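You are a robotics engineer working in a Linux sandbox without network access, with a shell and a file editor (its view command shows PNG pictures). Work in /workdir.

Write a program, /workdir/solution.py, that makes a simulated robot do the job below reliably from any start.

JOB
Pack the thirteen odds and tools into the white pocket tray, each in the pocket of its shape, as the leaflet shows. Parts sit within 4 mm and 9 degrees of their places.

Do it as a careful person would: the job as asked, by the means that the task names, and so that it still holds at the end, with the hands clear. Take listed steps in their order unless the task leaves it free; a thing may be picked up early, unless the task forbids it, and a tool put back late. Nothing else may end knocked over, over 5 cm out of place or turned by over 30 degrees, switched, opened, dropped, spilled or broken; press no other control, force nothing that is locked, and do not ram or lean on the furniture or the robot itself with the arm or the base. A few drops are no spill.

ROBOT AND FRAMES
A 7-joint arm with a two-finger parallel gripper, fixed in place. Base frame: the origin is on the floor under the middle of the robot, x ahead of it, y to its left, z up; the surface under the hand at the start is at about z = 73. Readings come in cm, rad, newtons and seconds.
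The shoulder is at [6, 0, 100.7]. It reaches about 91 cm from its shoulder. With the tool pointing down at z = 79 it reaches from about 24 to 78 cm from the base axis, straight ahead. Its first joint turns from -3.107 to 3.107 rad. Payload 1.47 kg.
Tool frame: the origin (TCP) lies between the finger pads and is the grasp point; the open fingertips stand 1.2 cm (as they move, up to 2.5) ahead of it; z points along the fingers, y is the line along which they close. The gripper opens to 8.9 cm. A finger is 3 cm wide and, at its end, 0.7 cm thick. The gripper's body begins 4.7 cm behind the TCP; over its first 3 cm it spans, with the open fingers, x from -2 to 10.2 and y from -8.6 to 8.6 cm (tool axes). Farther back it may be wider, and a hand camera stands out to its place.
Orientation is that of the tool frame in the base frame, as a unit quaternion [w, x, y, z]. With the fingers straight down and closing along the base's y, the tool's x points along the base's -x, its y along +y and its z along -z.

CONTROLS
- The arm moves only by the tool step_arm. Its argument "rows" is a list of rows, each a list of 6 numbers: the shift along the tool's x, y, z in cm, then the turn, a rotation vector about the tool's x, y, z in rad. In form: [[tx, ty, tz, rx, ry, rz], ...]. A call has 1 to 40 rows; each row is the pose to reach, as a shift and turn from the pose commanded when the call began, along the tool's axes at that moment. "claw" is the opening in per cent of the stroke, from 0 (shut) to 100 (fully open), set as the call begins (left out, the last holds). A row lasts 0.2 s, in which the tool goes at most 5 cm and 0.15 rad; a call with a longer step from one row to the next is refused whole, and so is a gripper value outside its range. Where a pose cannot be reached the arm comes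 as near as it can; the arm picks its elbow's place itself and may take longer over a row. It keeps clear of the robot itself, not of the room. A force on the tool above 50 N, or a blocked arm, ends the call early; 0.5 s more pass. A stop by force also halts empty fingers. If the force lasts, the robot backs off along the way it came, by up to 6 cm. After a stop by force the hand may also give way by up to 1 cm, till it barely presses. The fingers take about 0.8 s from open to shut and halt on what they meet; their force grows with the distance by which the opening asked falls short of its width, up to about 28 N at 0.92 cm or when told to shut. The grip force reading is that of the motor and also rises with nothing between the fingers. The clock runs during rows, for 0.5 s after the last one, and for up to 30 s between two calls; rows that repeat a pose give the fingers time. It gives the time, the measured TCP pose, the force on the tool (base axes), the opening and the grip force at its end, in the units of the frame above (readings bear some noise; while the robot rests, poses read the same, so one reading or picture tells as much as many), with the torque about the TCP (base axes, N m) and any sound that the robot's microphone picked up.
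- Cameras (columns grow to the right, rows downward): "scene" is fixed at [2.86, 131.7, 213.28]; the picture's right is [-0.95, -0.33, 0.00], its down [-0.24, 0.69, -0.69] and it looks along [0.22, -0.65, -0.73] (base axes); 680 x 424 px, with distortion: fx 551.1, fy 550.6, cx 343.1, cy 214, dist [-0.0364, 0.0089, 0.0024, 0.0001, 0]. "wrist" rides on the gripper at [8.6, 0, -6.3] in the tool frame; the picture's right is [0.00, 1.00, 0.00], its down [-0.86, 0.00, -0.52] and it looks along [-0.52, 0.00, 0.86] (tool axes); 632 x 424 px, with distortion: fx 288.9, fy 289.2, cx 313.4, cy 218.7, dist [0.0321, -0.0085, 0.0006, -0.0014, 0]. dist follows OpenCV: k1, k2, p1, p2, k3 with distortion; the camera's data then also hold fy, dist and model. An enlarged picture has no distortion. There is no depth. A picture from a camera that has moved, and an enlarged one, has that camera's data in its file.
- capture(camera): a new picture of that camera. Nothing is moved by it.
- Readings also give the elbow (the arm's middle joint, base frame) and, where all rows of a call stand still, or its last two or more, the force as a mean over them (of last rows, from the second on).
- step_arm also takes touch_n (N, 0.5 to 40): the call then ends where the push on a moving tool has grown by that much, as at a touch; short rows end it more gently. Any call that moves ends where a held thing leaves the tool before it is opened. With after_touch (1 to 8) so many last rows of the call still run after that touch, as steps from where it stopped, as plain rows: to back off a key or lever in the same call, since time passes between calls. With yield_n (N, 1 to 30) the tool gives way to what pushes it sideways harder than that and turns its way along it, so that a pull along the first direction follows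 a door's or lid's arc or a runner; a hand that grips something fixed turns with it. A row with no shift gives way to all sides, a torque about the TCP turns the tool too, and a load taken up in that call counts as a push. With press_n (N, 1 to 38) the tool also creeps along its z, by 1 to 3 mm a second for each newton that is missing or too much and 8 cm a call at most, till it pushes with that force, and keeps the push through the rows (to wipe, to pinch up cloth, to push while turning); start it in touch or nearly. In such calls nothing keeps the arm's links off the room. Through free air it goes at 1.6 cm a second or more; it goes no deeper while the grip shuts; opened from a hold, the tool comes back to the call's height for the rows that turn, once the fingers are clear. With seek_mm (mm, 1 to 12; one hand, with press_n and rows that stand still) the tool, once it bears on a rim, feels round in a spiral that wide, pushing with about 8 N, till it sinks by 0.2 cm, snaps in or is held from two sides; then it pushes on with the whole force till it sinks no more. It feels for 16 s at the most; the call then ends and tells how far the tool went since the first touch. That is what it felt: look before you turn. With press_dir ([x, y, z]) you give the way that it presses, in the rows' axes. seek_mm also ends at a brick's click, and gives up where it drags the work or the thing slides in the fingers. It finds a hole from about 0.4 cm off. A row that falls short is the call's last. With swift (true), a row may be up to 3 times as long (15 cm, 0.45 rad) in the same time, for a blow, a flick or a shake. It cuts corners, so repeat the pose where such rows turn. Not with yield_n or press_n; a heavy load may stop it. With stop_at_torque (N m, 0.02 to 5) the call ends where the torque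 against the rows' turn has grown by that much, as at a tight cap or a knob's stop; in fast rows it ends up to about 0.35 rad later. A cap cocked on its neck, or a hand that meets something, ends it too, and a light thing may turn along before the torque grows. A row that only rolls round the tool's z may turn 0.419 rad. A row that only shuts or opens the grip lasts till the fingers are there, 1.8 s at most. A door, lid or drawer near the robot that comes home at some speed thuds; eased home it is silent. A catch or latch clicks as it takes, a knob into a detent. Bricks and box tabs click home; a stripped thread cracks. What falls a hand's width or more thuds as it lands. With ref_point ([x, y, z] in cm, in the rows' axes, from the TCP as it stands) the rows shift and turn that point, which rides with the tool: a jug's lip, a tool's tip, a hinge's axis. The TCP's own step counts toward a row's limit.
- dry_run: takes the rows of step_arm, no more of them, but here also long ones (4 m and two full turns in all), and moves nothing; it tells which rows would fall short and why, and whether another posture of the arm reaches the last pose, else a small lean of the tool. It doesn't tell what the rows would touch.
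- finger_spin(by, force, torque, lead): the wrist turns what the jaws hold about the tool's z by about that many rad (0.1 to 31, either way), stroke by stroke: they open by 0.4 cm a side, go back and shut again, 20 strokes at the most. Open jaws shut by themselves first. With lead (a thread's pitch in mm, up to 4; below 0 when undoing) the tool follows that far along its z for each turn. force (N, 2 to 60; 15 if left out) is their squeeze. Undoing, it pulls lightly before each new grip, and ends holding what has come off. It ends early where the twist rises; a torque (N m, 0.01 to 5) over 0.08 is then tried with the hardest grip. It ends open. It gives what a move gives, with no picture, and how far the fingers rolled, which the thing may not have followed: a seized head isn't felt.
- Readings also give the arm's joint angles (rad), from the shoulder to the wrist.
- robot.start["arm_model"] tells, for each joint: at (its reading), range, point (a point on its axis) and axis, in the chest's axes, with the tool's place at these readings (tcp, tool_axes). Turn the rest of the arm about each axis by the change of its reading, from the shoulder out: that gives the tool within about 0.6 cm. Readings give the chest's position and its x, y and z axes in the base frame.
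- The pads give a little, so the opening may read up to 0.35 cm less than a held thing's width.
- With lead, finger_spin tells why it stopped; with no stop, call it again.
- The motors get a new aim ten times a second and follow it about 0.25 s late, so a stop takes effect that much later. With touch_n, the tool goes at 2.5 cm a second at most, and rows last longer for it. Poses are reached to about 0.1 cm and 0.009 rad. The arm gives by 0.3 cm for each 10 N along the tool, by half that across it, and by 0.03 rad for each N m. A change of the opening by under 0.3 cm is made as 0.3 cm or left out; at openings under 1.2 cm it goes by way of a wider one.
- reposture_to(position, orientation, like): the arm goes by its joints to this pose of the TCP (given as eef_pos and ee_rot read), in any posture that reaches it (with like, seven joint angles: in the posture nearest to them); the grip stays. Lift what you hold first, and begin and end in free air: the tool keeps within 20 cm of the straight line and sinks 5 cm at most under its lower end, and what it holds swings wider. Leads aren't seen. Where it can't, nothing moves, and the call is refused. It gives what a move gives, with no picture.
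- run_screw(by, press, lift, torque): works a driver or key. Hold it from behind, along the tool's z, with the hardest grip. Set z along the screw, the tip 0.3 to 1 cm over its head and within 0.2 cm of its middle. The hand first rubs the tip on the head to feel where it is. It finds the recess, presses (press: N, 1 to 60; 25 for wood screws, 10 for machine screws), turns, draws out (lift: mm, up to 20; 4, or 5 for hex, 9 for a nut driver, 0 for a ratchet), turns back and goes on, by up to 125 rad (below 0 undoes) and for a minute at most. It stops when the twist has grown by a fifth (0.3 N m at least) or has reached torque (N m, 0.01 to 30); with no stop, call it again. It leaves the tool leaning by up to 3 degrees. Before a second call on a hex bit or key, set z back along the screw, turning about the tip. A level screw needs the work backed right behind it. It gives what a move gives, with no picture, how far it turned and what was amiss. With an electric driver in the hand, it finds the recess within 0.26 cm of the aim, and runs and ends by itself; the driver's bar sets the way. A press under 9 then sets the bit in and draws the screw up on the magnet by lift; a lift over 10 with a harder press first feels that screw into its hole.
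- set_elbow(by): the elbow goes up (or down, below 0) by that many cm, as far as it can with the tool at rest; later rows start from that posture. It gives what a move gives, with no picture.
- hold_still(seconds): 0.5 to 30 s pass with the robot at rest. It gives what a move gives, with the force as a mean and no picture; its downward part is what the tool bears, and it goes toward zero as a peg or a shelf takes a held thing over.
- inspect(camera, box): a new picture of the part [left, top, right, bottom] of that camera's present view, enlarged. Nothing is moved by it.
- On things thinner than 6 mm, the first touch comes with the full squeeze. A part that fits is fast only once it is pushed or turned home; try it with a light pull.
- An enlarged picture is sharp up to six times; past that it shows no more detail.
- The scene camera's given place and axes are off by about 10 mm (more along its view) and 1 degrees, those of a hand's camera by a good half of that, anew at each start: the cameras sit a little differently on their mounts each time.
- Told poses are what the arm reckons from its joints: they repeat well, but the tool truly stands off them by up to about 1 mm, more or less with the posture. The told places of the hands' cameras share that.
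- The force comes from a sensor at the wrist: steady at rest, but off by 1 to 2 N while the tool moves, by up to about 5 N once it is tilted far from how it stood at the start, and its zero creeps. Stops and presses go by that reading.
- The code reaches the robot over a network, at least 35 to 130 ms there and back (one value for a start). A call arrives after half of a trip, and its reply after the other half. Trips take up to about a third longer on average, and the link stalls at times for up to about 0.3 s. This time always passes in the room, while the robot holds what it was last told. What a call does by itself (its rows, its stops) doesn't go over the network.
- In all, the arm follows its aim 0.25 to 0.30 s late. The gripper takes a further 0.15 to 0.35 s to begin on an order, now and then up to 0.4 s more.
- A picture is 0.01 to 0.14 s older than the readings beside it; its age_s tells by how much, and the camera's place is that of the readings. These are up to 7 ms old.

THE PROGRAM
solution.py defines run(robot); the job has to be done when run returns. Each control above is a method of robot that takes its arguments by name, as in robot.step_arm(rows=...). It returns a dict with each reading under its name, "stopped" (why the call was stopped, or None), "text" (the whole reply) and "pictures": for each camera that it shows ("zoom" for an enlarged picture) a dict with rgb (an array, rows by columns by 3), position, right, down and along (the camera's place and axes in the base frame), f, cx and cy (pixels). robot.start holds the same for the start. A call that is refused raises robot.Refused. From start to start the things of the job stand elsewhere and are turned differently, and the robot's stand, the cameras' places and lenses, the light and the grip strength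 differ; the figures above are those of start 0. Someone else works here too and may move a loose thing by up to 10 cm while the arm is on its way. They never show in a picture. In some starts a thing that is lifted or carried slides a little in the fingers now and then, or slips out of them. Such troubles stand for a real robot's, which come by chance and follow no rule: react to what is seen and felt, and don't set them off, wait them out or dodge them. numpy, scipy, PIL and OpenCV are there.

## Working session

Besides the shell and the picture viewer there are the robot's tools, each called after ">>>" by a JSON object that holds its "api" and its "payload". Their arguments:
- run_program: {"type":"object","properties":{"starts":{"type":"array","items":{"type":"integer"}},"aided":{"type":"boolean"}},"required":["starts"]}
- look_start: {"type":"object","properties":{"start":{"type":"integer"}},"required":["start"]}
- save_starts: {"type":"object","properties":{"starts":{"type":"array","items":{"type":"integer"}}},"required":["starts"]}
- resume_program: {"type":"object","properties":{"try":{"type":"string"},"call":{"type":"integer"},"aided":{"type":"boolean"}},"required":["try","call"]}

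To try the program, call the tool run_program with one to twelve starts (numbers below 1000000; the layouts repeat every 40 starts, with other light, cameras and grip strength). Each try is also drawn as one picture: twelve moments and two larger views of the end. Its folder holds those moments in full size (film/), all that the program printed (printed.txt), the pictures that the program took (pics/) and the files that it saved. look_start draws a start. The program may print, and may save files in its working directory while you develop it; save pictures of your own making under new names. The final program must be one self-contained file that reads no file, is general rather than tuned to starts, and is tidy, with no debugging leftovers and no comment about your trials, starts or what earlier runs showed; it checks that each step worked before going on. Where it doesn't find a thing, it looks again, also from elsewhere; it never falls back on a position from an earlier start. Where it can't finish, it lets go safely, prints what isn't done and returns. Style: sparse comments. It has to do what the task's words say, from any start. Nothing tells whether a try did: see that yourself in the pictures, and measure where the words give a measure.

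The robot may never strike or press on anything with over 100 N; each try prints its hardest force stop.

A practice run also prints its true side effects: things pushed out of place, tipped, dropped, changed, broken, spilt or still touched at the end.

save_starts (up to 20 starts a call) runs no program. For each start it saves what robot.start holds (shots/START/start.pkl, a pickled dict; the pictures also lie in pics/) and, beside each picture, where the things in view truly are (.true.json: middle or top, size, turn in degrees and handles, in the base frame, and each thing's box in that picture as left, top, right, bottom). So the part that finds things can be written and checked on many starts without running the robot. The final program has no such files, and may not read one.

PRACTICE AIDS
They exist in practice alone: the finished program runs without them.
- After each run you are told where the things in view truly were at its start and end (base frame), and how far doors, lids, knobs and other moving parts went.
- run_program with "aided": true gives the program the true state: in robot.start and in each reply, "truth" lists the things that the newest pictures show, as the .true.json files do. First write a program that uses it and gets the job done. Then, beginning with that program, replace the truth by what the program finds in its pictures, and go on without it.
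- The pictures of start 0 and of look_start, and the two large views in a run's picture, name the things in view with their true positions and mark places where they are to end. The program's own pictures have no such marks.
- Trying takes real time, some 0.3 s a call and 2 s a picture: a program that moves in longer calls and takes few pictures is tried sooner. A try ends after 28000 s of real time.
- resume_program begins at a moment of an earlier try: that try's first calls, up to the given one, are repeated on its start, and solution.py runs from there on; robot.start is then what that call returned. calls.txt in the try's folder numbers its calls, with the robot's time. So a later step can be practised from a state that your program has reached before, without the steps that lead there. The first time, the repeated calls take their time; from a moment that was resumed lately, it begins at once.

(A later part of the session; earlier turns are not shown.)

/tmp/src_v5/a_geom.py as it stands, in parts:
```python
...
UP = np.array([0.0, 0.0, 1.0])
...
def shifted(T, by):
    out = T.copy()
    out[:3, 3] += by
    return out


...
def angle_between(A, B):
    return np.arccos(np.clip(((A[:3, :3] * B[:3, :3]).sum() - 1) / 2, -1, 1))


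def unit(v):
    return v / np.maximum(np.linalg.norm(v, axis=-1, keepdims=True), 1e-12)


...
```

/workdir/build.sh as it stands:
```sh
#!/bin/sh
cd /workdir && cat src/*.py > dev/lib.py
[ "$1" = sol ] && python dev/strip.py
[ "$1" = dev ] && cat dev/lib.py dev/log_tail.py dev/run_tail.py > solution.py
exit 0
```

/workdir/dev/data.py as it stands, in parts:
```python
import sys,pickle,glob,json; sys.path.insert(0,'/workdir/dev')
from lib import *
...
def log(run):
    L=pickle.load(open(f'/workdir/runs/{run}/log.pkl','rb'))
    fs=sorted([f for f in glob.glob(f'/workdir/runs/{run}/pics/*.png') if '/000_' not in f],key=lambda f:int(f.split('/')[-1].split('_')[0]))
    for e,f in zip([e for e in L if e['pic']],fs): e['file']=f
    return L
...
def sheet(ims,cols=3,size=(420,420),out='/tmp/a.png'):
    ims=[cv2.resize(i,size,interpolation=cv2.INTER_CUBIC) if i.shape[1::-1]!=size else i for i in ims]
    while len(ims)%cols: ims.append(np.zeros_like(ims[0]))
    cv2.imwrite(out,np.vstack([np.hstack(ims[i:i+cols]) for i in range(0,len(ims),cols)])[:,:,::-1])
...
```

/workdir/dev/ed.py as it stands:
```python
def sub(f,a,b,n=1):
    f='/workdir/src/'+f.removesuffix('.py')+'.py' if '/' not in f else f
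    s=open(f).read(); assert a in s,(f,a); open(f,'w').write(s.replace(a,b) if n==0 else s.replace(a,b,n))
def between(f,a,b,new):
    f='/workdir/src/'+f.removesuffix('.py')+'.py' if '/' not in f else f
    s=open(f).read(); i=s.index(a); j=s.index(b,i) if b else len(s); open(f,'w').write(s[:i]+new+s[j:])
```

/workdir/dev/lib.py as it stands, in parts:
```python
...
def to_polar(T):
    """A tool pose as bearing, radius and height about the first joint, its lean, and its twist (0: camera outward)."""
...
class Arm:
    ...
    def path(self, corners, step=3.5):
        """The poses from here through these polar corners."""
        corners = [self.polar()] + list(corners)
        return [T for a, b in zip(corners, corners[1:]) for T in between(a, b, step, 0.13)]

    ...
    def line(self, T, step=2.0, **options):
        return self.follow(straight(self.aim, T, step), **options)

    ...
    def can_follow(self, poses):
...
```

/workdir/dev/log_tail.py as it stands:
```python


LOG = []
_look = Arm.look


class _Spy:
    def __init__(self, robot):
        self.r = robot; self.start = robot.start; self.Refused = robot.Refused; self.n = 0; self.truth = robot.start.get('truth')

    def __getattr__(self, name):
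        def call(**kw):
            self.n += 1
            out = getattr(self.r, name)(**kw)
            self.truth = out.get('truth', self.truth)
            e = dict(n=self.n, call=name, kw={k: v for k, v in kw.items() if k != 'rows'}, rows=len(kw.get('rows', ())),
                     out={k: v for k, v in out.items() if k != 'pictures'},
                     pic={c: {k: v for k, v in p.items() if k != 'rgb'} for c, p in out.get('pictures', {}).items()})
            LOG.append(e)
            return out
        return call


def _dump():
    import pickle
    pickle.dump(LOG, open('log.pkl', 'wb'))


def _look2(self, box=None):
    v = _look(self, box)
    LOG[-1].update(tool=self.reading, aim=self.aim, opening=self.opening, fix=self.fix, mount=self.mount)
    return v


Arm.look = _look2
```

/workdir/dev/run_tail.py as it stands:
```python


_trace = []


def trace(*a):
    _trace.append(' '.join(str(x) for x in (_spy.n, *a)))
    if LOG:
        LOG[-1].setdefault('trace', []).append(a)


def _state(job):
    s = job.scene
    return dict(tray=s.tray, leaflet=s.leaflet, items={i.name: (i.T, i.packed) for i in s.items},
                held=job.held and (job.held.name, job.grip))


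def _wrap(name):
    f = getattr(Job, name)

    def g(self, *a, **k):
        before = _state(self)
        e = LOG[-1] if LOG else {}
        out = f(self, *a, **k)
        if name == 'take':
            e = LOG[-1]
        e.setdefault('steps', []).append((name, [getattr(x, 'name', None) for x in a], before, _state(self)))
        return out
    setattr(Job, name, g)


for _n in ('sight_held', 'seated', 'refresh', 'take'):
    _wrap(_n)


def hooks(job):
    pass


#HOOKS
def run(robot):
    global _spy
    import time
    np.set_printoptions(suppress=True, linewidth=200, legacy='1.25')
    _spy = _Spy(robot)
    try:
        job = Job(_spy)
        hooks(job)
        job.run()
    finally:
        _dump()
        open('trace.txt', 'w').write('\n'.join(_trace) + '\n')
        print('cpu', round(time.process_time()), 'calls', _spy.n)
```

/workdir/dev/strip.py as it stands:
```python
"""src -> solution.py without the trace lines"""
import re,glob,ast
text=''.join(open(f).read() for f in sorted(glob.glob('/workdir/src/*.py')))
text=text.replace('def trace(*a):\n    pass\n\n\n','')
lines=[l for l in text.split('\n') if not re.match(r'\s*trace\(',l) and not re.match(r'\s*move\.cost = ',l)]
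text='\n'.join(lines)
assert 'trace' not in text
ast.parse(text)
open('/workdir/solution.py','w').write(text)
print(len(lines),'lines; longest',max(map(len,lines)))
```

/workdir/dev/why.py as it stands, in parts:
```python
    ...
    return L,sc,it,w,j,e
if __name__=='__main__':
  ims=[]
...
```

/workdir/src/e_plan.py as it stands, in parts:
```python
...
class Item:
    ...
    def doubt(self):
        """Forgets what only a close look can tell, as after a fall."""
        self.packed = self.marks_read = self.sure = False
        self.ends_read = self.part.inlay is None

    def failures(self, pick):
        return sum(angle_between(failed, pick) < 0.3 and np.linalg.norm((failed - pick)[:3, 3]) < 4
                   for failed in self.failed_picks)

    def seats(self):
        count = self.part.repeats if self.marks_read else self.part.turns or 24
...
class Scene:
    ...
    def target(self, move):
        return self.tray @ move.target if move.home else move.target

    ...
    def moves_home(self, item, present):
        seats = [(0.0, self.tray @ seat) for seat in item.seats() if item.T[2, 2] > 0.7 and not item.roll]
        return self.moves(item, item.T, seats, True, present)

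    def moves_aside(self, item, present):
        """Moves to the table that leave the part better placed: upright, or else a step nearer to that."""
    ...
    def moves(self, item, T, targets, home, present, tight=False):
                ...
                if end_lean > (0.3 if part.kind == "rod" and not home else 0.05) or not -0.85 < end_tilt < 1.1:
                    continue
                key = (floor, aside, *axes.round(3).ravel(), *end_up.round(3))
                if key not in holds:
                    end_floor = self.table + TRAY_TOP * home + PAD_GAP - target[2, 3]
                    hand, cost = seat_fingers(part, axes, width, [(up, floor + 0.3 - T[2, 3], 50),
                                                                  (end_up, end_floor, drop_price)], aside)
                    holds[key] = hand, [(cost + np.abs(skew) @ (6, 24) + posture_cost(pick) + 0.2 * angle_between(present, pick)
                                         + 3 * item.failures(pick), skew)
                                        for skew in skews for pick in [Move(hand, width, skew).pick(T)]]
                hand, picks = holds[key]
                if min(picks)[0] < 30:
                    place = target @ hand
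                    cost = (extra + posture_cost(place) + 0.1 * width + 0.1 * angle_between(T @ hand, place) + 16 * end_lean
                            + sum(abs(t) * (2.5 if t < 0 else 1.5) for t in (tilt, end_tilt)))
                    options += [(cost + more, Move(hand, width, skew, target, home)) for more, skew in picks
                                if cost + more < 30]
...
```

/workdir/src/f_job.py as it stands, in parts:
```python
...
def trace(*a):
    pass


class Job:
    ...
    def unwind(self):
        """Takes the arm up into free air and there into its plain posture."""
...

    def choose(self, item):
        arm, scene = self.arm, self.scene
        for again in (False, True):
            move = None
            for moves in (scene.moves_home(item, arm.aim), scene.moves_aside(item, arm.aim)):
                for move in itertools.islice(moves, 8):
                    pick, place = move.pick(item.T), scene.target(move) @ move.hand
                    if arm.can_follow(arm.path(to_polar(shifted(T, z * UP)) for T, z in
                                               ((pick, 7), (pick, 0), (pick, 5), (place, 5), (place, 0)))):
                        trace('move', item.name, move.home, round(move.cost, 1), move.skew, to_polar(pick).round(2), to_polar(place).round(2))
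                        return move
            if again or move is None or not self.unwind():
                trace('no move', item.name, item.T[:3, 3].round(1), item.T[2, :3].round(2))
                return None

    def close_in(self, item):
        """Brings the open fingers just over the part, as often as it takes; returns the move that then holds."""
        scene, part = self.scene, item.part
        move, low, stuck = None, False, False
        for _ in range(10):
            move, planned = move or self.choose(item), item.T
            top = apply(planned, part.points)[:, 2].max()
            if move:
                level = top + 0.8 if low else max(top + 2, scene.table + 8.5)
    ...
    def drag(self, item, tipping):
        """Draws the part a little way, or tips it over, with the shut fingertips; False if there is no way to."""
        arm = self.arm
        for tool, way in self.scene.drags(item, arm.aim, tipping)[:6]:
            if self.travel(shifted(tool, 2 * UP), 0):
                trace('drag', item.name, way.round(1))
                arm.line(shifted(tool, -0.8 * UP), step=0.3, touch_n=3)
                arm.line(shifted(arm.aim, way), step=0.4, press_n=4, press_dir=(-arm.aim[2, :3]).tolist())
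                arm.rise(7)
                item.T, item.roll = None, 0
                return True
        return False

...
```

```bash
cd /workdir; python - <<'E'
L=[l.split() for l in open('/workdir/runs/027_start91/calls.txt')]
print(' '.join(f"{l[0]}:{l[1]}{l[3][0] if l[3]!='step_arm' else ''}" for l in L if 150<int(l[0])<221))
E
ls runs/027_start91/pics | grep png | tr '\n' ' ' | cut -c1-2600 | tail -c 1500
```

```text
151:226.7c 152:226.9i 153:227.3d 154:227.4d 155:229.4 156:229.4c 157:231.2 158:231.2c 159:232.2 160:234.4 161:236.2 162:236.2c 163:236.4d 164:240.6 165:240.7c 166:242.3 167:242.4c 168:243.5 169:246.9 170:248.5 171:250.5 172:250.6c 173:250.6d 174:252.8 175:252.9c 176:253.9s 177:254.5d 178:254.6d 179:258.6 180:258.6c 181:260.3 182:260.3c 183:261.2 184:263.0 185:264.8 186:264.9c 187:265.0d 188:269.2 189:269.2c 190:270.9 191:271.0c 192:272.1 193:275.3 194:276.9 195:279.1 196:279.2c 197:279.2d 198:281.2 199:281.4c 200:282.5s 201:282.6d 202:282.6d 203:286.4 204:286.5c 205:286.7i 206:286.8d 207:286.9d 208:291.3 209:291.4c 210:293.1 211:293.1c 212:294.0 213:296.0 214:297.9 215:297.9c 216:298.1d 217:299.3 218:301.1 219:302.8 220:303.8s
3_wrist.png 198_wrist.png 201_wrist.png 207_wrist.png 209_wrist.png 213_wrist.png 217_wrist.png 219_wrist.png 224_wrist.png 227_wrist.png 233_wrist.png 234_zoom.png 238_wrist.png 240_wrist.png 244_wrist.png 253_wrist.png 257_wrist.png 262_wrist.png 263_zoom.png 285_wrist.png 315_wrist.png 319_wrist.png 323_wrist.png 324_zoom.png 347_wrist.png 376_wrist.png 380_wrist.png 385_wrist.png 386_zoom.png 408_wrist.png 437_wrist.png 441_wrist.png 446_wrist.png 447_zoom.png 469_wrist.png 498_wrist.png 502_wrist.png 506_wrist.png 507_zoom.png 530_wrist.png 559_wrist.png 563_wrist.png 564_zoom.png 568_wrist.png 570_wrist.png 574_wrist.png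 578_wrist.png 580_wrist.png 592_wrist.png 593_zoom.png 596_wrist.png 598_wrist.png 602_wrist.png 606_wrist.png 608_wrist.png 613_wrist.png 616_wrist.png 621_wrist.png 623_wrist.png 627_wrist.png 630_wrist.png 632_wrist.png 638_wrist.png 641_wrist.png 646_wrist.png 648_wrist.png 652_wrist.png 655_wrist.png 657_wrist.png 661_wrist.png 667_wrist.png 670_wrist.png 675_wrist.png 676_zoom.png 679_wrist.png 681_wrist.png 685_wrist.png 688_wrist.png 690_wrist.png 696_wrist.png 699_wrist.png 704_wrist.png 705_zoom.png 709_wrist.png 711_wrist.png 715_wrist.png 718_wrist.png 720_wrist.png 725_wrist.png 728_wrist.png 735_wrist.png 736_zoom.png 739_wrist.png 741_wrist.png 745_wrist.png 749_wrist.png 751_wrist.png 757_wrist.png 760_wrist.png 765_wrist.png 767_wrist.png 771_wrist.png 774_wrist.png 776_wrist.png 781_wrist.png 784_wrist.png 788_wrist.png 792_wrist.png 
```

```bash
cd /workdir; cat > dev/pics.py <<'E'
"""sheet of a clean run's pictures by call number: pics.py RUN n1 n2 ..."""
import sys; sys.path.insert(0,'/workdir/dev')
from data import *
def bycall(run):
    calls=[l.split() for l in open(f'/workdir/runs/{run}/calls.txt')]
    ns=[int(c[0]) for c in calls if c[3] in('capture','inspect')]
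    fs=sorted([f for f in glob.glob(f'/workdir/runs/{run}/pics/*.png') if '/000_' not in f],key=lambda f:int(f.split('/')[-1].split('_')[0]))
    return dict(zip(ns,fs))
if __name__=='__main__':
    F=bycall(sys.argv[1]); ims=[]
    for n in map(int,sys.argv[2:]):
        im=cv2.imread(F[n])[:,:,::-1].copy(); cv2.putText(im,str(n),(4,26),0,0.9,(255,255,0),2); ims.append(im)
    sheet(ims,4,(380,255))
E
python dev/pics.py 027_start91 204 205 211 215 223 227 231 232 254 291 350 409 468 523 529 533 536 538 550 551
```

```text
(no output)
```

View /tmp/a.png

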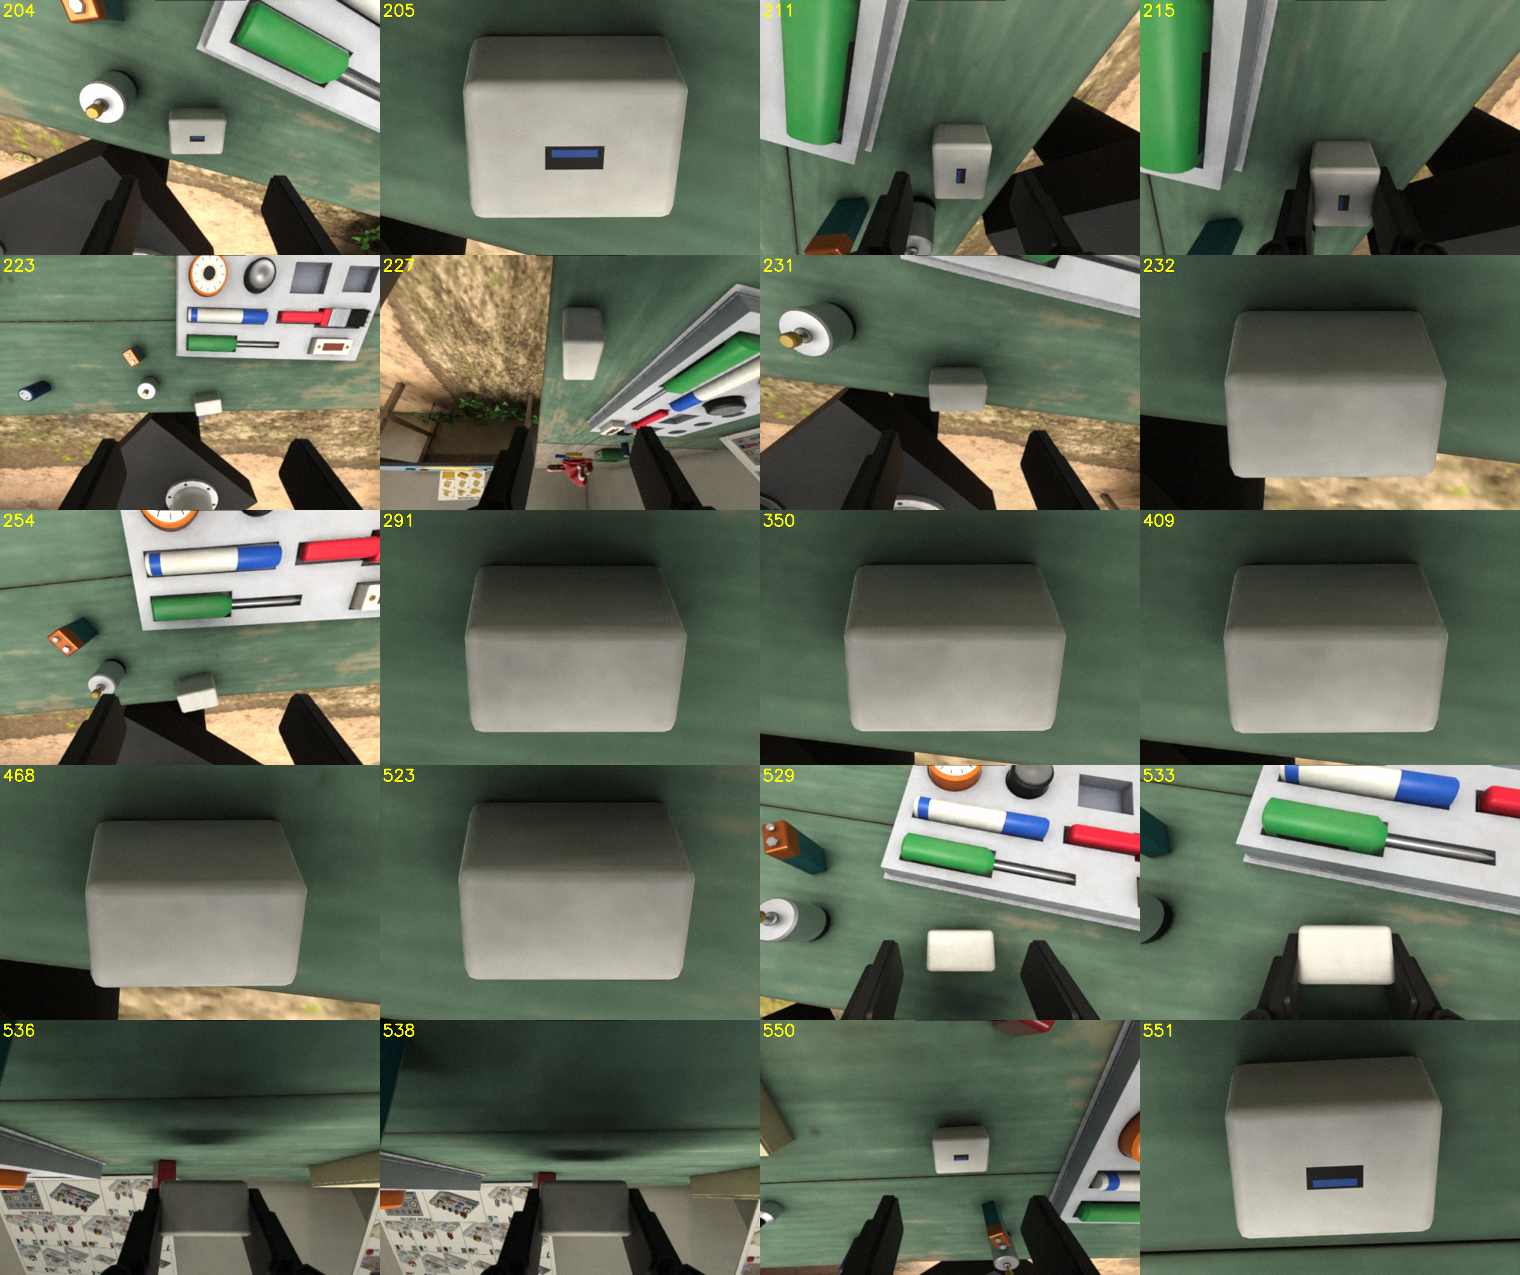

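```bash
cd /workdir; cat > solution.py <<'E'
def run(robot):
    s = robot.start
    print({k: v for k, v in s.items() if k in ("stopped", "eef_pos", "ee_rot", "force", "wrist_torque", "joint angles", "elbow", "opening")})
    r = robot.capture(camera="scene")
    print([t for t in r.get("truth", ()) if "charger" in t["name"]])
    robot.capture(camera="wrist")
E
```

```text
(no output)
```

>>> {"api": "resume_program", "payload": {"try": "027_start91", "call": 395, "aided": true}}

```text
start 91: the program ran to its end; ended at 449 s after 2 calls; force stops 1, the hardest at 50 N; side effects: none; picture: runs/029_start91/film.png
truly, at the start (base frame, cm): white pocket tray middle [47.4, 22.4, 74.1], turned -48.0 degrees; green screwdriver middle [31.9, 55.9, 74.2], turned 89.0 degrees; short red brush middle [70.9, 23.1, 73.9], turned -53.0 degrees; blue marker middle [17.4, 42.6, 74.0], turned -45.0 degrees; porcelain fuse holder middle [38.8, 6.0, 74.2], turned -50.0 degrees; orange timer middle [57.1, 0.2, 74.5], turned 129.0 degrees; round black buzzer middle [67.0, -0.1, 74.0], turned 173.0 degrees; white phone charger middle [26.3, 20.3, 74.4], turned 155.0 degrees; yellow transformer middle [74.2, 8.8, 74.8], turned -81.0 degrees; dark red scent bottle middle [39.3, 46.1, 76.4], turned -158.0 degrees; teal block battery middle [24.7, 31.7, 75.4], turned -107.0 degrees; tall blue capacitor middle [7.4, 40.4, 75.1], turned 72.0 degrees; tall blue capacitor middle [77.5, 2.3, 75.1], turned -158.0 degrees; round silver motor middle [21.6, 26.4, 75.6], turned -122.0 degrees; stub aerial middle [6.7, 52.0, 76.5], turned -45.0 degrees; radio front shell middle [14.5, 66.8, 75.2], turned -45.0 degrees
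truly, at the end (base frame, cm): white pocket tray middle [47.4, 22.4, 74.1], turned -48.0 degrees; green screwdriver middle [37.4, 21.3, 75.1], turned -48.0 degrees; short red brush middle [49.4, 14.5, 75.3], turned -48.0 degrees; blue marker middle [39.5, 25.2, 75.3], turned -48.0 degrees; porcelain fuse holder middle [47.8, 9.9, 75.2], turned -47.0 degrees; orange timer middle [41.1, 31.1, 75.6], turned 132.0 degrees; round black buzzer middle [46.1, 25.8, 75.2], turned 171.0 degrees; white phone charger middle [26.3, 20.1, 74.8], turned 144.0 degrees; yellow transformer middle [74.2, 8.8, 74.8], turned -81.0 degrees; dark red scent bottle middle [39.3, 46.1, 76.4], turned -158.0 degrees; teal block battery middle [24.7, 31.7, 75.4], turned -107.0 degrees; tall blue capacitor middle [77.5, 2.3, 75.1], turned -158.0 degrees; round silver motor middle [21.6, 26.4, 75.6], turned -122.0 degrees; stub aerial middle [6.7, 52.0, 76.5], turned -45.0 degrees
{'stopped': 'stopped in row 3: the force on the tool passed its limit at 50 N (the readings are from after the stop); the commanded pose is now the measured one', 'eef_pos': [26.48, 20.01, 79.04], 'ee_rot': [0.001, 0.981, -0.195, -0.001], 'force': [0.1, 0.0, 0.1], 'wrist_torque': [0.0, 0.01, 0.01], 'opening': 0.0, 'joint angles': [0.552, -0.241, 0.251, 2.89, 0.129, 0.492, 1.075], 'elbow': [3.59, -0.01, 130.41]}
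[{'name': 'white phone charger', 'centre': [26.3, 20.1, 74.8], 'size': [4.8, 3.6, 2.8], 'yaw': 144.0, 'tilt': 90, 'foot_top_z': [73.0, 76.6]}]
```

```bash
cd /workdir; cat > /tmp/e.py <<'E'
import sys; sys.path.insert(0,'/workdir/dev')
from ed import *
import re
s=open('src/f_job.py').read()
a=s.index('    def choose(self, item):'); b=s.index('    def close_in(self, item):')
s=s[:a]+'''    def first_in_reach(self, item, moves, beyond):
        """The first of the moves that the arm can make; beyond collects the poses that it can't reach."""
        def in_reach(*stages):
            return self.arm.can_follow(self.arm.path(to_polar(shifted(T, z * UP)) for T, z in stages))

        limit = len(beyond) + 16
        for move in moves:
            pick, place = move.pick(item.T), self.scene.target(move) @ move.hand
            if any(alike(T, other) for T in (pick, place) for other in beyond):
                continue
            if in_reach((pick, 7), (pick, 0), (pick, 5), (place, 5), (place, 0)):
                trace('move', item.name, move.home, round(move.cost, 1), move.skew, to_polar(pick).round(2), to_polar(place).round(2))
                return move
            beyond.append(place if in_reach((pick, 7), (pick, 0), (pick, 5)) else pick)
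            trace('beyond', 'place' if beyond[-1] is place else 'pick', to_polar(beyond[-1]).round(2))
            if len(beyond) == limit:
                return None

    def choose(self, item):
        arm, scene = self.arm, self.scene
        for again in (False, True):
            beyond = []
            move = (self.first_in_reach(item, scene.moves_home(item, arm.aim), beyond)
                    or self.first_in_reach(item, scene.moves_aside(item, arm.aim), beyond))
            if move or again or not beyond or not self.unwind():
                trace('no move', item.name, item.T[:3, 3].round(1), item.T[2, :3].round(2)) if not move else 0
                return move

'''+s[b:]
open('src/f_job.py','w').write(s)
sub('src/e_plan.py','''    def failures(self, pick):
        return sum(angle_between(failed, pick) < 0.3 and np.linalg.norm((failed - pick)[:3, 3]) < 4
                   for failed in self.failed_picks)

''','')
sub('src/e_plan.py','+ 3 * item.failures(pick), skew)','+ 3 * sum(alike(pick, failed) for failed in item.failed_picks), skew)')
sub('src/a_geom.py','''def unit(v):''','''def alike(A, B):
    return np.linalg.norm((A - B)[:3, 3]) < 3 and angle_between(A, B) < 0.23


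def unit(v):''')
sub('src/f_job.py','''                arm.line(shifted(arm.aim, way), step=0.4, press_n=4, press_dir=(-arm.aim[2, :3]).tolist())
''','''                arm.line(shifted(arm.aim, way), step=0.25, press_n=4, press_dir=(-arm.aim[2, :3]).tolist(), touch_n=15)
''')
E
python /tmp/e.py; cat > dev/x_resume.py <<'E'


def hooks(job):
    assign = job.assign

    def first(leads, items, *a):
        job.assign = assign
        for item in job.scene.items[:PACKED]:
            item.T = item.last = job.scene.tray @ item.seat
            item.packed = True
        assign(leads, items, *a)
    job.assign = first
    survey = job.survey

    def then():
        ok = survey()
        job.scene.items[PACKED].doubt()
        job.scene.items[PACKED].T = None
        return ok
    job.survey = then
    job.inspect = lambda: None
    pack = job.pack
    job.pack = lambda item: pack(item) if item is job.scene.items[PACKED] else setattr(item, 'packed', True)


PACKED = 6
E
cat > solution.py <<'E'
import numpy as np
from scipy.spatial.transform import Rotation
def run(robot):
    def where():
        r = robot.capture(camera="scene"); r2 = robot.capture(camera="wrist")
        print([(t["centre"], t["yaw"], t["tilt"]) for t in (*r.get("truth", ()), *r2.get("truth", ())) if "charger" in t["name"]][:1])
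    w, x, y, z = robot.start["ee_rot"]
    R = Rotation.from_quat([x, y, z, w]).as_matrix()
    for way in ((2.5, 2.5, 0), (-1.5, -1.5, 0)):
        d = R.T @ np.array(way)
        try:
            r = robot.step_arm(rows=[[*(d * (i + 1) / 14).tolist(), 0, 0, 0] for i in range(14)], press_n=4, press_dir=[0, 0, 1], touch_n=15)
            print({k: r.get(k) for k in ("stopped", "eef_pos", "force", "clock")})
        except robot.Refused as e:
            print("refused", e)
        where()
E
```

```text
(no output)
```

>>> {"api": "resume_program", "payload": {"try": "027_start91", "call": 395, "aided": true}}

```text
start 91: the program ran to its end; ended at 456 s after 6 calls; force stops 1, the hardest at 50 N; side effects: odd charger is still touched; picture: runs/030_start91/film.png
truly, at the start (base frame, cm): white pocket tray middle [47.4, 22.4, 74.1], turned -48.0 degrees; green screwdriver middle [31.9, 55.9, 74.2], turned 89.0 degrees; short red brush middle [70.9, 23.1, 73.9], turned -53.0 degrees; blue marker middle [17.4, 42.6, 74.0], turned -45.0 degrees; porcelain fuse holder middle [38.8, 6.0, 74.2], turned -50.0 degrees; orange timer middle [57.1, 0.2, 74.5], turned 129.0 degrees; round black buzzer middle [67.0, -0.1, 74.0], turned 173.0 degrees; white phone charger middle [26.3, 20.3, 74.4], turned 155.0 degrees; yellow transformer middle [74.2, 8.8, 74.8], turned -81.0 degrees; dark red scent bottle middle [39.3, 46.1, 76.4], turned -158.0 degrees; teal block battery middle [24.7, 31.7, 75.4], turned -107.0 degrees; tall blue capacitor middle [7.4, 40.4, 75.1], turned 72.0 degrees; tall blue capacitor middle [77.5, 2.3, 75.1], turned -158.0 degrees; round silver motor middle [21.6, 26.4, 75.6], turned -122.0 degrees; stub aerial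 middle [6.7, 52.0, 76.5], turned -45.0 degrees; radio front shell middle [14.5, 66.8, 75.2], turned -45.0 degrees
truly, at the end (base frame, cm): white pocket tray middle [47.4, 22.4, 74.1], turned -48.0 degrees; green screwdriver middle [37.4, 21.3, 75.1], turned -48.0 degrees; short red brush middle [49.4, 14.5, 75.3], turned -48.0 degrees; blue marker middle [39.5, 25.2, 75.3], turned -48.0 degrees; porcelain fuse holder middle [47.8, 9.9, 75.2], turned -47.0 degrees; orange timer middle [41.1, 31.1, 75.6], turned 132.0 degrees; round black buzzer middle [46.1, 25.8, 75.2], turned 171.0 degrees; white phone charger middle [27.1, 20.9, 74.8], turned 145.0 degrees; yellow transformer middle [74.2, 8.8, 74.8], turned -81.0 degrees; dark red scent bottle middle [39.3, 46.1, 76.4], turned -158.0 degrees; teal block battery middle [24.7, 31.7, 75.4], turned -107.0 degrees; tall blue capacitor middle [77.5, 2.3, 75.1], turned -158.0 degrees; round silver motor middle [21.6, 26.4, 75.6], turned -122.0 degrees; stub aerial middle [6.7, 52.0, 76.5], turned -45.0 degrees
{'stopped': None, 'eef_pos': [29.02, 22.48, 79.02], 'force': [-0.1, -0.9, 2.8], 'clock': 452.7}
[([28.5, 22.3, 74.8], 145.0, 90)]
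{'stopped': None, 'eef_pos': [27.55, 21.11, 79.05], 'force': [1.0, 0.8, 4.9], 'clock': 456.3}
[([27.1, 20.9, 74.8], 145.0, 90)]
```

```bash
cd /workdir; ./build.sh dev; cat dev/x_resume.py >> solution.py; python -c "import ast;ast.parse(open('solution.py').read())"
```

```text
(no output)
```

>>> {"api": "resume_program", "payload": {"try": "027_start91", "call": 223, "aided": true}}

```text
start 91: the program ran to its end; ended at 625 s after 247 calls; force stops 0; side effects: none; picture: runs/031_start91/film.png
truly, at the start (base frame, cm): white pocket tray middle [47.4, 22.4, 74.1], turned -48.0 degrees; green screwdriver middle [31.9, 55.9, 74.2], turned 89.0 degrees; short red brush middle [70.9, 23.1, 73.9], turned -53.0 degrees; blue marker middle [17.4, 42.6, 74.0], turned -45.0 degrees; porcelain fuse holder middle [38.8, 6.0, 74.2], turned -50.0 degrees; orange timer middle [57.1, 0.2, 74.5], turned 129.0 degrees; round black buzzer middle [67.0, -0.1, 74.0], turned 173.0 degrees; white phone charger middle [26.3, 20.3, 74.4], turned 155.0 degrees; yellow transformer middle [74.2, 8.8, 74.8], turned -81.0 degrees; dark red scent bottle middle [39.3, 46.1, 76.4], turned -158.0 degrees; teal block battery middle [24.7, 31.7, 75.4], turned -107.0 degrees; tall blue capacitor middle [7.4, 40.4, 75.1], turned 72.0 degrees; tall blue capacitor middle [77.5, 2.3, 75.1], turned -158.0 degrees; round silver motor middle [21.6, 26.4, 75.6], turned -122.0 degrees; stub aerial middle [6.7, 52.0, 76.5], turned -45.0 degrees; radio front shell middle [14.5, 66.8, 75.2], turned -45.0 degrees
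truly, at the end (base frame, cm): white pocket tray middle [47.4, 22.4, 74.1], turned -48.0 degrees; green screwdriver middle [37.4, 21.3, 75.1], turned -48.0 degrees; short red brush middle [49.4, 14.5, 75.3], turned -48.0 degrees; blue marker middle [39.5, 25.2, 75.3], turned -48.0 degrees; porcelain fuse holder middle [47.8, 9.9, 75.2], turned -47.0 degrees; orange timer middle [41.1, 31.1, 75.6], turned 132.0 degrees; round black buzzer middle [46.1, 25.8, 75.2], turned 171.0 degrees; white phone charger middle [51.0, 20.3, 75.4], turned -47.0 degrees; yellow transformer middle [74.2, 8.8, 74.8], turned -81.0 degrees; teal block battery middle [24.7, 31.7, 75.4], turned -107.0 degrees; tall blue capacitor middle [7.4, 40.4, 75.1], turned 72.0 degrees; tall blue capacitor middle [77.5, 2.3, 75.1], turned -158.0 degrees; round silver motor middle [21.6, 26.4, 75.6], turned -122.0 degrees; leaflet middle [71.6, 47.7, 86.3], turned -38.0 degrees
cpu 48 calls 247
```

```bash
cd /workdir; grep -v "held\|line up\|down True" runs/031_start91/trace.txt | cut -c1-190 | awk '$1>26' | awk '/ dry /{d++; if(d>3) next} {print}' | head -90
```

```text
50 found battery 0.37 [24.7 31.7 75.4] [ 0. -0.  1.]
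54 found charger 0.48 [-2.9 28.4 75.4] [ 1. -0. -0.]
55 dry , 20, 21, 22, 23, 24, 25 (row 8: the arm would meet the robot's body; short by 0.6 cm and 0.052 rad; another posture of the arm reaches the last pose)
56 dry  cm and 0.052 rad; no clear posture reaches the last pose from here; it does with the tool turned by [-0.087, -0.192, -0.157] rad about the base axes)
56 beyond pick [ 1.93 30.19 76.11 -0.99  0.28 -1.85]
57 dry , 17, 18, 19, 20, 21, 22 (row 9: the arm would meet the robot's body; short by 0.6 cm and 0.052 rad; another posture of the arm reaches the last pose)
58 beyond pick [ 1.93 30.17 76.34 -0.75  0.21 -1.84]
60 beyond pick [ 1.92 30.1  76.23 -0.52  0.14  1.31]
61 move charger False 3.0 (0, 0) [ 1.88 29.77 76.1   0.    0.    1.35] [ 1.27 37.65 76.09  0.    0.    2.09]
64 sight charger (0.0, 0.0, 1.0, array([0., 0., 0.]))
68 found charger 0.48 [-8.2 27.8 75.4] [ 1. -0. -0.]
70 beyond pick [ 2.07 29.74 76.34 -0.37 -0.69 -0.49]
72 beyond pick [ 2.07 29.69 76.11 -0.48 -0.91 -0.49]
74 beyond pick [ 2.06 29.97 76.23 -0.25 -0.48  2.66]
76 beyond pick [ 2.04 31.2  76.1  -0.    0.   -0.46]
78 beyond pick [ 2.04 31.2  76.15 -0.   -0.    1.11]
80 beyond pick [ 2.04 31.2  76.15 -0.   -0.   -2.03]
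82 beyond pick [ 2.05 31.05 76.08 -0.11 -0.22 -0.46]
83 move charger False 4.1 (0, 0) [ 2.04 31.36 76.08  0.11  0.23 -0.46] [ 1.28 37.73 76.07 -0.22  0.13  1.05]
86 sight charger (0.0, 0.04, 1.0, array([-0.14, -0.15,  0.  ]))
94 repostured [ 1.95 -0.26  0.06  1.99  0.01  1.41 -0.01] 
96 found charger 0.66 [26.7 16.2 74.8] [ 0.  1. -0.]
97 move charger False 2.8 (0, 0) [ 0.66 26.29 75.6   0.    0.    0.3 ] [ 1.27 37.64 75.6  -0.    0.   -1.57]
100 sight charger (0.54, 0.68, 1.0, array([ 0.07, -0.02,  0.06]))
101 ends 0.51 0.01
103 beyond pick [ 0.65 25.05 76.1   0.16 -0.52 -2.84]
105 beyond pick [ 0.63 24.89 75.89  0.45 -0.94  0.18]
106 move charger False 2.4 (0, 0) [ 0.66 26.34 75.65  0.    0.    0.28] [ 1.27 37.65 75.6  -0.   -0.   -1.05]
108 sight charger (0.67, 0.83, 1.0, array([-0.03,  0.02,  0.03]))
110 sight charger (0.65, 0.82, 1.0, array([-0.01, -0.  , -0.03]))
113 gripped 4.81 4.8
114 in hand 0.97 59 [ 0.02  0.03 -0.01] [-0.001 -0.002 -0.004]
117   slid 0.79 [-0.03  0.   -0.32] [-0.001 -0.002  0.001]
121 lowered 0.2 True to seat -0.1 [0.04 0.07]
125 move charger False 8.2 (0, 0) [ 1.31 36.99 76.08 -0.69 -0.36 -1.09] [ 1.02 45.48 75.92 -0.57 -0.55  2.34]
128 sight charger (0.6, 0.83, 1.0, array([-0.14, -0.07, -0.01]))
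128 sight battery (0.46, 0.62, 1.0, array([-0.04,  0.09, -0.02]))
130 sight charger (0.67, 0.84, 1.0, array([ 0.04,  0.02, -0.08]))
133 gripped 4.81 4.8
134 in hand 0.77 151 [-0.05 -0.02  0.06] [ 0.    -0.001 -0.001]
141 lowered -0.0 False to seat 1.37 [0.07 0.01]
146 repostured [ 0.96 -0.27  0.05  2.    0.02  1.41 -0.01] 
148 move charger True 2.8 (0, 0) [ 1.   46.38 78.09  0.   -0.   -0.78] [ 0.42 49.25 77.72 -0.    0.    0.3 ]
151 sight charger (0.82, 0.87, 1.0, array([-0.19,  0.39, -1.33]))
152 ends 0.86 0.4
153 move charger True 2.6 (0, 0) [ 1.01 46.62 76.77  0.   -0.   -0.8 ] [ 0.42 49.25 77.72 -0.    0.    0.3 ]
155 sight charger (0.82, 0.89, 1.0, array([ 0.02,  0.01, -0.01]))
157 sight charger (0.81, 0.9, 1.0, array([0.01, 0.02, 0.03]))
160 gripped 4.81 4.8
161 in hand 0.96 219 [-0.   -0.    0.01] [-0.001  0.002 -0.   ]
163 slipped charger
169 found charger 0.52 [27.7 40.2 74.8] [-0.  1.  0.]
170 move charger False 7.3 (0, 0) [ 1.08 47.03 76.06  0.01  0.54 -0.02] [ 0.16 60.02 75.72 -1.03 -0.06 -1.52]
173 sight charger (0.43, 0.76, 1.0, array([1.44, 2.46, 0.04]))
174 ends -0.77 0.01
175 move charger False 1.0 (0, 0) [ 1.08 45.76 75.66 -0.    0.   -0.01] [ 1.   45.64 75.6  -0.    0.    1.05]
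178 sight charger (0.69, 0.86, 1.0, array([-0.03, -0.01,  0.02]))
180 sight charger (0.66, 0.82, 1.0, array([-0.  ,  0.03,  0.01]))
183 gripped 4.81 4.8
184 in hand 0.92 59 [ 0.01 -0.01 -0.01] [-0.002 -0.003 -0.006]
191 lowered 0.18 True to seat -0.1 [ 0.04 -0.  ]
195 move charger False 6.2 (0, 0) [ 0.97 44.91 76.06  0.69 -0.37  1.08] [ 1.02 44.79 75.92 -0.57 -0.55  2.33]
198 sight charger (0.73, 0.82, 1.0, array([-0.02, -0.06, -0.1 ]))
199 move charger False 6.0 (0, 0) [ 0.97 44.82 76.01  0.69 -0.37  1.08] [ 1.01 46.86 75.97 -0.2   0.77  0.25]
201 sight charger (0.72, 0.81, 1.0, array([ 0.01, -0.01, -0.02]))
203 sight charger (0.81, 0.91, 1.0, array([ 0.01, -0.02,  0.01]))
206 gripped 4.81 4.8
207 in hand 0.74 156 [-0.01  0.01  0.04] [ 0.001 -0.     0.003]
212   slid 0.44 [-0.51  0.   -0.2 ] [ 0. -0.  0.]
216 lowered 0.04 False to seat 1.08 [-0.   -0.01]
220 move charger True 2.8 (0, 0) [ 1.   45.63 77.84  0.    0.    0.26] [ 0.42 49.43 77.72 -0.    0.    0.32]
223 sight charger (0.85, 0.93, 1.0, array([ 0.18, -0.29, -1.08]))
224 ends 0.85 0.45
225 move charger True 2.6 (0, 0) [ 1.   45.49 76.78  0.    0.    0.14] [ 0.42 49.47 77.72 -0.    0.    0.32]
228 sight charger (0.83, 0.9, 1.0, array([-0.01,  0.03,  0.01]))
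230 sight charger (0.72, 0.9, 1.0, array([-0.02,  0.  ,  0.01]))
233 gripped 4.81 4.8
234 in hand 0.92 220 [0.01 0.02 0.01] [-0.002  0.    -0.   ]
241 lowered 0.2 False to seat -0.1 [0.09 0.04]
247 seated charger 0.7 [ 0.01 -0.03 -0.01]
```

```bash
cd /workdir; ./build.sh dev; rm -rf runs/025_* runs/024_start1 runs/024_start32
```

```text
(no output)
```

>>> {"api": "run_program", "payload": {"starts": [62,64,65,67,72,74,75,77], "aided": true}}

```text
start 62: the program ran to its end; ended at 641 s after 444 calls; force stops 0; side effects: none; picture: runs/032_start62/film.png
truly, at the start (base frame, cm): white pocket tray middle [44.7, -10.5, 74.1], turned -90.0 degrees; green screwdriver middle [54.2, 25.3, 74.2], turned -178.0 degrees; short red brush middle [38.7, -47.0, 73.9], turned -3.0 degrees; blue marker middle [47.9, 12.7, 74.0], turned -157.0 degrees; porcelain fuse holder middle [45.2, -38.3, 74.2], turned 92.0 degrees; orange timer middle [32.5, -38.0, 74.5], turned -133.0 degrees; round black buzzer middle [58.0, -35.1, 74.0], turned -2.0 degrees; white phone charger middle [33.8, 15.6, 74.4], turned -67.0 degrees; yellow transformer middle [59.2, -46.2, 74.8], turned -36.0 degrees; dark red scent bottle middle [60.7, 3.1, 76.4], turned 145.0 degrees; teal block battery middle [47.0, 20.2, 75.4], turned 177.0 degrees; tall blue capacitor middle [61.3, -12.2, 75.1], turned -79.0 degrees; tall blue capacitor middle [27.5, -27.0, 75.1], turned 8.0 degrees; round silver motor middle [27.6, -8.7, 75.6], turned 34.0 degrees
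truly, at the end (base frame, cm): white pocket tray middle [44.8, -10.5, 74.1], turned -90.0 degrees; green screwdriver middle [36.6, -4.4, 75.1], turned -91.0 degrees; short red brush middle [40.7, -17.3, 75.3], turned -90.0 degrees; blue marker middle [40.7, -2.9, 75.3], turned -91.0 degrees; porcelain fuse holder middle [36.5, -20.0, 75.2], turned 90.0 degrees; orange timer middle [46.1, 0.3, 75.6], turned -125.0 degrees; round black buzzer middle [46.1, -6.9, 75.2], turned -3.0 degrees; white phone charger middle [45.9, -14.5, 75.4], turned -90.0 degrees; yellow transformer middle [46.0, -21.7, 75.7], turned -90.0 degrees; dark red scent bottle middle [52.1, 0.5, 77.0], turned 90.0 degrees; teal block battery middle [52.2, -5.2, 76.0], turned 0.0 degrees; tall blue capacitor middle [52.2, -10.4, 75.7], turned -91.0 degrees; tall blue capacitor middle [52.1, -15.6, 75.7], turned 89.0 degrees; round silver motor middle [52.2, -21.7, 76.2], turned 34.0 degrees; leaflet middle [81.0, -8.7, 86.3], turned -88.0 degrees
cpu 109 calls 444

start 64: the program ran to its end; ended at 634 s after 429 calls; force stops 0; side effects: none; picture: runs/032_start64/film.png
truly, at the start (base frame, cm): white pocket tray middle [54.6, 32.3, 74.1], turned 136.0 degrees; green screwdriver middle [28.8, 64.4, 74.2], turned -130.0 degrees; short red brush middle [73.6, 10.8, 73.9], turned 83.0 degrees; blue marker middle [15.9, 49.9, 74.0], turned 150.0 degrees; porcelain fuse holder middle [64.5, 5.9, 74.2], turned -32.0 degrees; orange timer middle [51.8, 5.5, 74.5], turned 117.0 degrees; round black buzzer middle [46.9, 12.4, 74.0], turned -57.0 degrees; white phone charger middle [35.1, 59.2, 74.4], turned 165.0 degrees; yellow transformer middle [33.2, 20.3, 74.8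], turned 81.0 degrees; dark red scent bottle middle [29.7, 34.2, 76.4], turned 156.0 degrees; teal block battery middle [24.6, 29.0, 75.4], turned 152.0 degrees; tall blue capacitor middle [42.0, 51.4, 75.1], turned -87.0 degrees; tall blue capacitor middle [74.7, 24.4, 75.1], turned 29.0 degrees; round silver motor middle [28.4, 46.8, 75.6], turned 83.0 degrees
truly, at the end (base frame, cm): white pocket tray middle [54.7, 32.3, 74.1], turned 136.0 degrees; green screwdriver middle [64.6, 34.0, 75.1], turned 135.0 degrees; short red brush middle [52.5, 39.9, 75.3], turned 135.0 degrees; blue marker middle [62.8, 29.8, 75.3], turned 136.0 degrees; porcelain fuse holder middle [53.6, 44.8, 75.2], turned -44.0 degrees; orange timer middle [61.6, 23.8, 75.6], turned 106.0 degrees; round black buzzer middle [56.5, 29.0, 75.2], turned -56.0 degrees; white phone charger middle [51.0, 34.2, 75.4], turned 136.0 degrees; yellow transformer middle [45.9, 39.2, 75.7], turned 136.0 degrees; dark red scent bottle middle [57.4, 19.4, 77.0], turned 136.0 degrees; teal block battery middle [53.1, 23.4, 76.0], turned -134.0 degrees; tall blue capacitor middle [45.7, 30.7, 75.7], turned -46.0 degrees; tall blue capacitor middle [49.6, 26.9, 75.7], turned -44.0 degrees; round silver motor middle [41.5, 34.9, 76.2], turned 84.0 degrees; leaflet middle [70.8, 51.5, 86.3], turned -46.0 degrees
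cpu 114 calls 429

start 65: the program ran to its end; ended at 624 s after 431 calls; force stops 0; side effects: none; picture: runs/032_start65/film.png
truly, at the start (base frame, cm): white pocket tray middle [51.8, 22.5, 74.1], turned -40.0 degrees; green screwdriver middle [33.5, 43.9, 74.2], turned 47.0 degrees; short red brush middle [64.9, -12.4, 73.9], turned 113.0 degrees; blue marker middle [43.7, 51.6, 74.0], turned -50.0 degrees; porcelain fuse holder middle [64.4, 1.2, 74.2], turned 162.0 degrees; orange timer middle [75.0, 10.4, 74.5], turned 21.0 degrees; round black buzzer middle [83.1, 20.0, 74.0], turned -152.0 degrees; white phone charger middle [21.2, 33.6, 74.4], turned -82.0 degrees; yellow transformer middle [38.9, 10.0, 74.8], turned 16.0 degrees; dark red scent bottle middle [11.0, 36.5, 76.4], turned 132.0 degrees; teal block battery middle [30.8, 20.6, 75.4], turned -156.0 degrees; tall blue capacitor middle [55.3, 40.6, 75.1], turned -123.0 degrees; tall blue capacitor middle [73.9, -1.1, 75.1], turned 102.0 degrees; round silver motor middle [29.3, 32.0, 75.6], turned -36.0 degrees; leaflet middle [72.0, 45.8, 86.3], turned -40.0 degrees
truly, at the end (base frame, cm): white pocket tray middle [51.8, 22.5, 74.1], turned -40.0 degrees; green screwdriver middle [41.8, 20.1, 75.1], turned -39.0 degrees; short red brush middle [54.6, 14.9, 75.3], turned -41.0 degrees; blue marker middle [43.6, 24.4, 75.3], turned -40.0 degrees; porcelain fuse holder middle [53.8, 10.1, 75.2], turned 140.0 degrees; orange timer middle [44.4, 30.4, 75.6], turned 20.0 degrees; round black buzzer middle [49.9, 25.7, 75.2], turned -132.0 degrees; white phone charger middle [55.7, 20.8, 75.4], turned -40.0 degrees; yellow transformer middle [61.1, 16.2,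 75.7], turned -40.0 degrees; dark red scent bottle middle [48.3, 35.2, 77.0], turned 140.0 degrees; teal block battery middle [52.7, 31.5, 76.0], turned 49.0 degrees; tall blue capacitor middle [60.7, 24.8, 75.7], turned 140.0 degrees; tall blue capacitor middle [56.6, 28.3, 75.7], turned 138.0 degrees; round silver motor middle [65.2, 20.9, 76.2], turned -30.0 degrees; leaflet middle [72.0, 45.8, 86.3], turned -40.0 degrees
cpu 105 calls 431

start 67: the simulator could not run this start; take another

start 72: the program ran to its end; ended at 582 s after 369 calls; force stops 0; side effects: none; picture: runs/032_start72/film.png
truly, at the start (base frame, cm): white pocket tray middle [48.1, 33.7, 74.1], turned -52.0 degrees; green screwdriver middle [30.5, 63.7, 74.2], turned 66.0 degrees; short red brush middle [82.5, 25.4, 73.9], turned 99.0 degrees; blue marker middle [39.2, 57.3, 74.0], turned -94.0 degrees; porcelain fuse holder middle [69.4, 5.4, 74.2], turned -13.0 degrees; orange timer middle [62.7, 12.8, 74.5], turned -43.0 degrees; round black buzzer middle [54.8, 10.7, 74.0], turned 14.0 degrees; white phone charger middle [14.4, 40.2, 74.4], turned -143.0 degrees; yellow transformer middle [59.2, 3.7, 74.8], turned -103.0 degrees; dark red scent bottle middle [23.8, 42.0, 76.4], turned 75.0 degrees; teal block battery middle [32.2, 26.3, 75.4], turned -62.0 degrees; tall blue capacitor middle [25.3, 52.6, 75.1], turned -93.0 degrees; tall blue capacitor middle [45.4, 9.6, 75.1], turned 46.0 degrees; round silver motor middle [34.2, 18.9, 75.6], turned 96.0 degrees
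truly, at the end (base frame, cm): white pocket tray middle [48.1, 33.7, 74.1], turned -52.0 degrees; green screwdriver middle [38.0, 33.5, 75.1], turned -51.0 degrees; short red brush middle [49.3, 25.8, 75.3], turned -51.0 degrees; blue marker middle [40.3, 37.1, 75.3], turned -51.0 degrees; porcelain fuse holder middle [47.6, 21.2, 75.2], turned -51.0 degrees; orange timer middle [42.3, 42.9, 75.6], turned -52.0 degrees; round black buzzer middle [46.9, 37.3, 75.2], turned 8.0 degrees; white phone charger middle [51.6, 31.3, 75.4], turned -52.0 degrees; yellow transformer middle [56.0, 25.7, 75.7], turned -52.0 degrees; dark red scent bottle middle [47.2, 47.0, 77.0], turned -52.0 degrees; teal block battery middle [50.6, 42.5, 76.0], turned 38.0 degrees; tall blue capacitor middle [53.9, 38.4, 75.7], turned -52.0 degrees; tall blue capacitor middle [57.2, 34.2, 75.7], turned 129.0 degrees; round silver motor middle [60.9, 29.6, 76.2], turned 89.0 degrees; leaflet middle [66.6, 59.2, 86.3], turned -54.0 degrees
cpu 100 calls 369

start 74: the program ran to its end; ended at 611 s after 395 calls; force stops 0; side effects: none; picture: runs/032_start74/film.png
truly, at the start (base frame, cm): white pocket tray middle [46.9, -7.8, 74.1], turned -99.0 degrees; green screwdriver middle [53.9, 19.7, 74.2], turned 165.0 degrees; short red brush middle [35.6, -44.5, 73.9], turned -5.0 degrees; blue marker middle [64.6, 0.5, 74.0], turned 96.0 degrees; porcelain fuse holder middle [38.2, -35.5, 74.2], turned -98.0 degrees; orange timer middle [51.6, -37.9, 74.5], turned 154.0 degrees; round black buzzer middle [72.1, -31.9, 74.0], turned 163.0 degrees; white phone charger middle [27.2, -1.0, 74.4], turned -89.0 degrees; yellow transformer middle [63.0, -36.7, 74.8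], turned -57.0 degrees; dark red scent bottle middle [34.0, 24.0, 76.4], turned 47.0 degrees; teal block battery middle [30.3, -6.9, 75.4], turned 101.0 degrees; tall blue capacitor middle [40.3, 26.0, 75.1], turned -155.0 degrees; tall blue capacitor middle [27.1, -18.2, 75.1], turned -6.0 degrees; round silver motor middle [42.4, 15.0, 75.6], turned 79.0 degrees; stub aerial middle [36.5, 37.0, 76.5], turned -90.0 degrees; radio front shell middle [52.5, 42.0, 75.2], turned -90.0 degrees
truly, at the end (base frame, cm): white pocket tray middle [46.9, -7.8, 74.1], turned -99.0 degrees; green screwdriver middle [39.7, -0.5, 75.1], turned -99.0 degrees; short red brush middle [41.8, -14.0, 75.3], turned -99.0 degrees; blue marker middle [44.2, 0.2, 75.3], turned -99.0 degrees; porcelain fuse holder middle [37.3, -15.9, 75.2], turned -99.0 degrees; orange timer middle [49.8, 2.7, 75.6], turned 141.0 degrees; round black buzzer middle [48.6, -4.5, 75.2], turned 170.0 degrees; white phone charger middle [47.5, -11.9, 75.4], turned -99.0 degrees; yellow transformer middle [46.3, -19.1, 75.7], turned -99.0 degrees; dark red scent bottle middle [55.9, 1.9, 77.0], turned 81.0 degrees; teal block battery middle [55.1, -3.9, 76.0], turned -9.0 degrees; tall blue capacitor middle [54.2, -9.0, 75.7], turned -98.0 degrees; tall blue capacitor middle [53.3, -13.9, 75.7], turned 81.0 degrees; round silver motor middle [52.5, -19.9, 76.2], turned 85.0 degrees; leaflet middle [79.4, -6.0, 86.3], turned -86.0 degrees; stub aerial middle [36.5, 37.0, 76.5], turned -90.0 degrees
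cpu 109 calls 395

start 75: the simulator could not run this start; take another

start 77: the simulator could not run this start; take another
```

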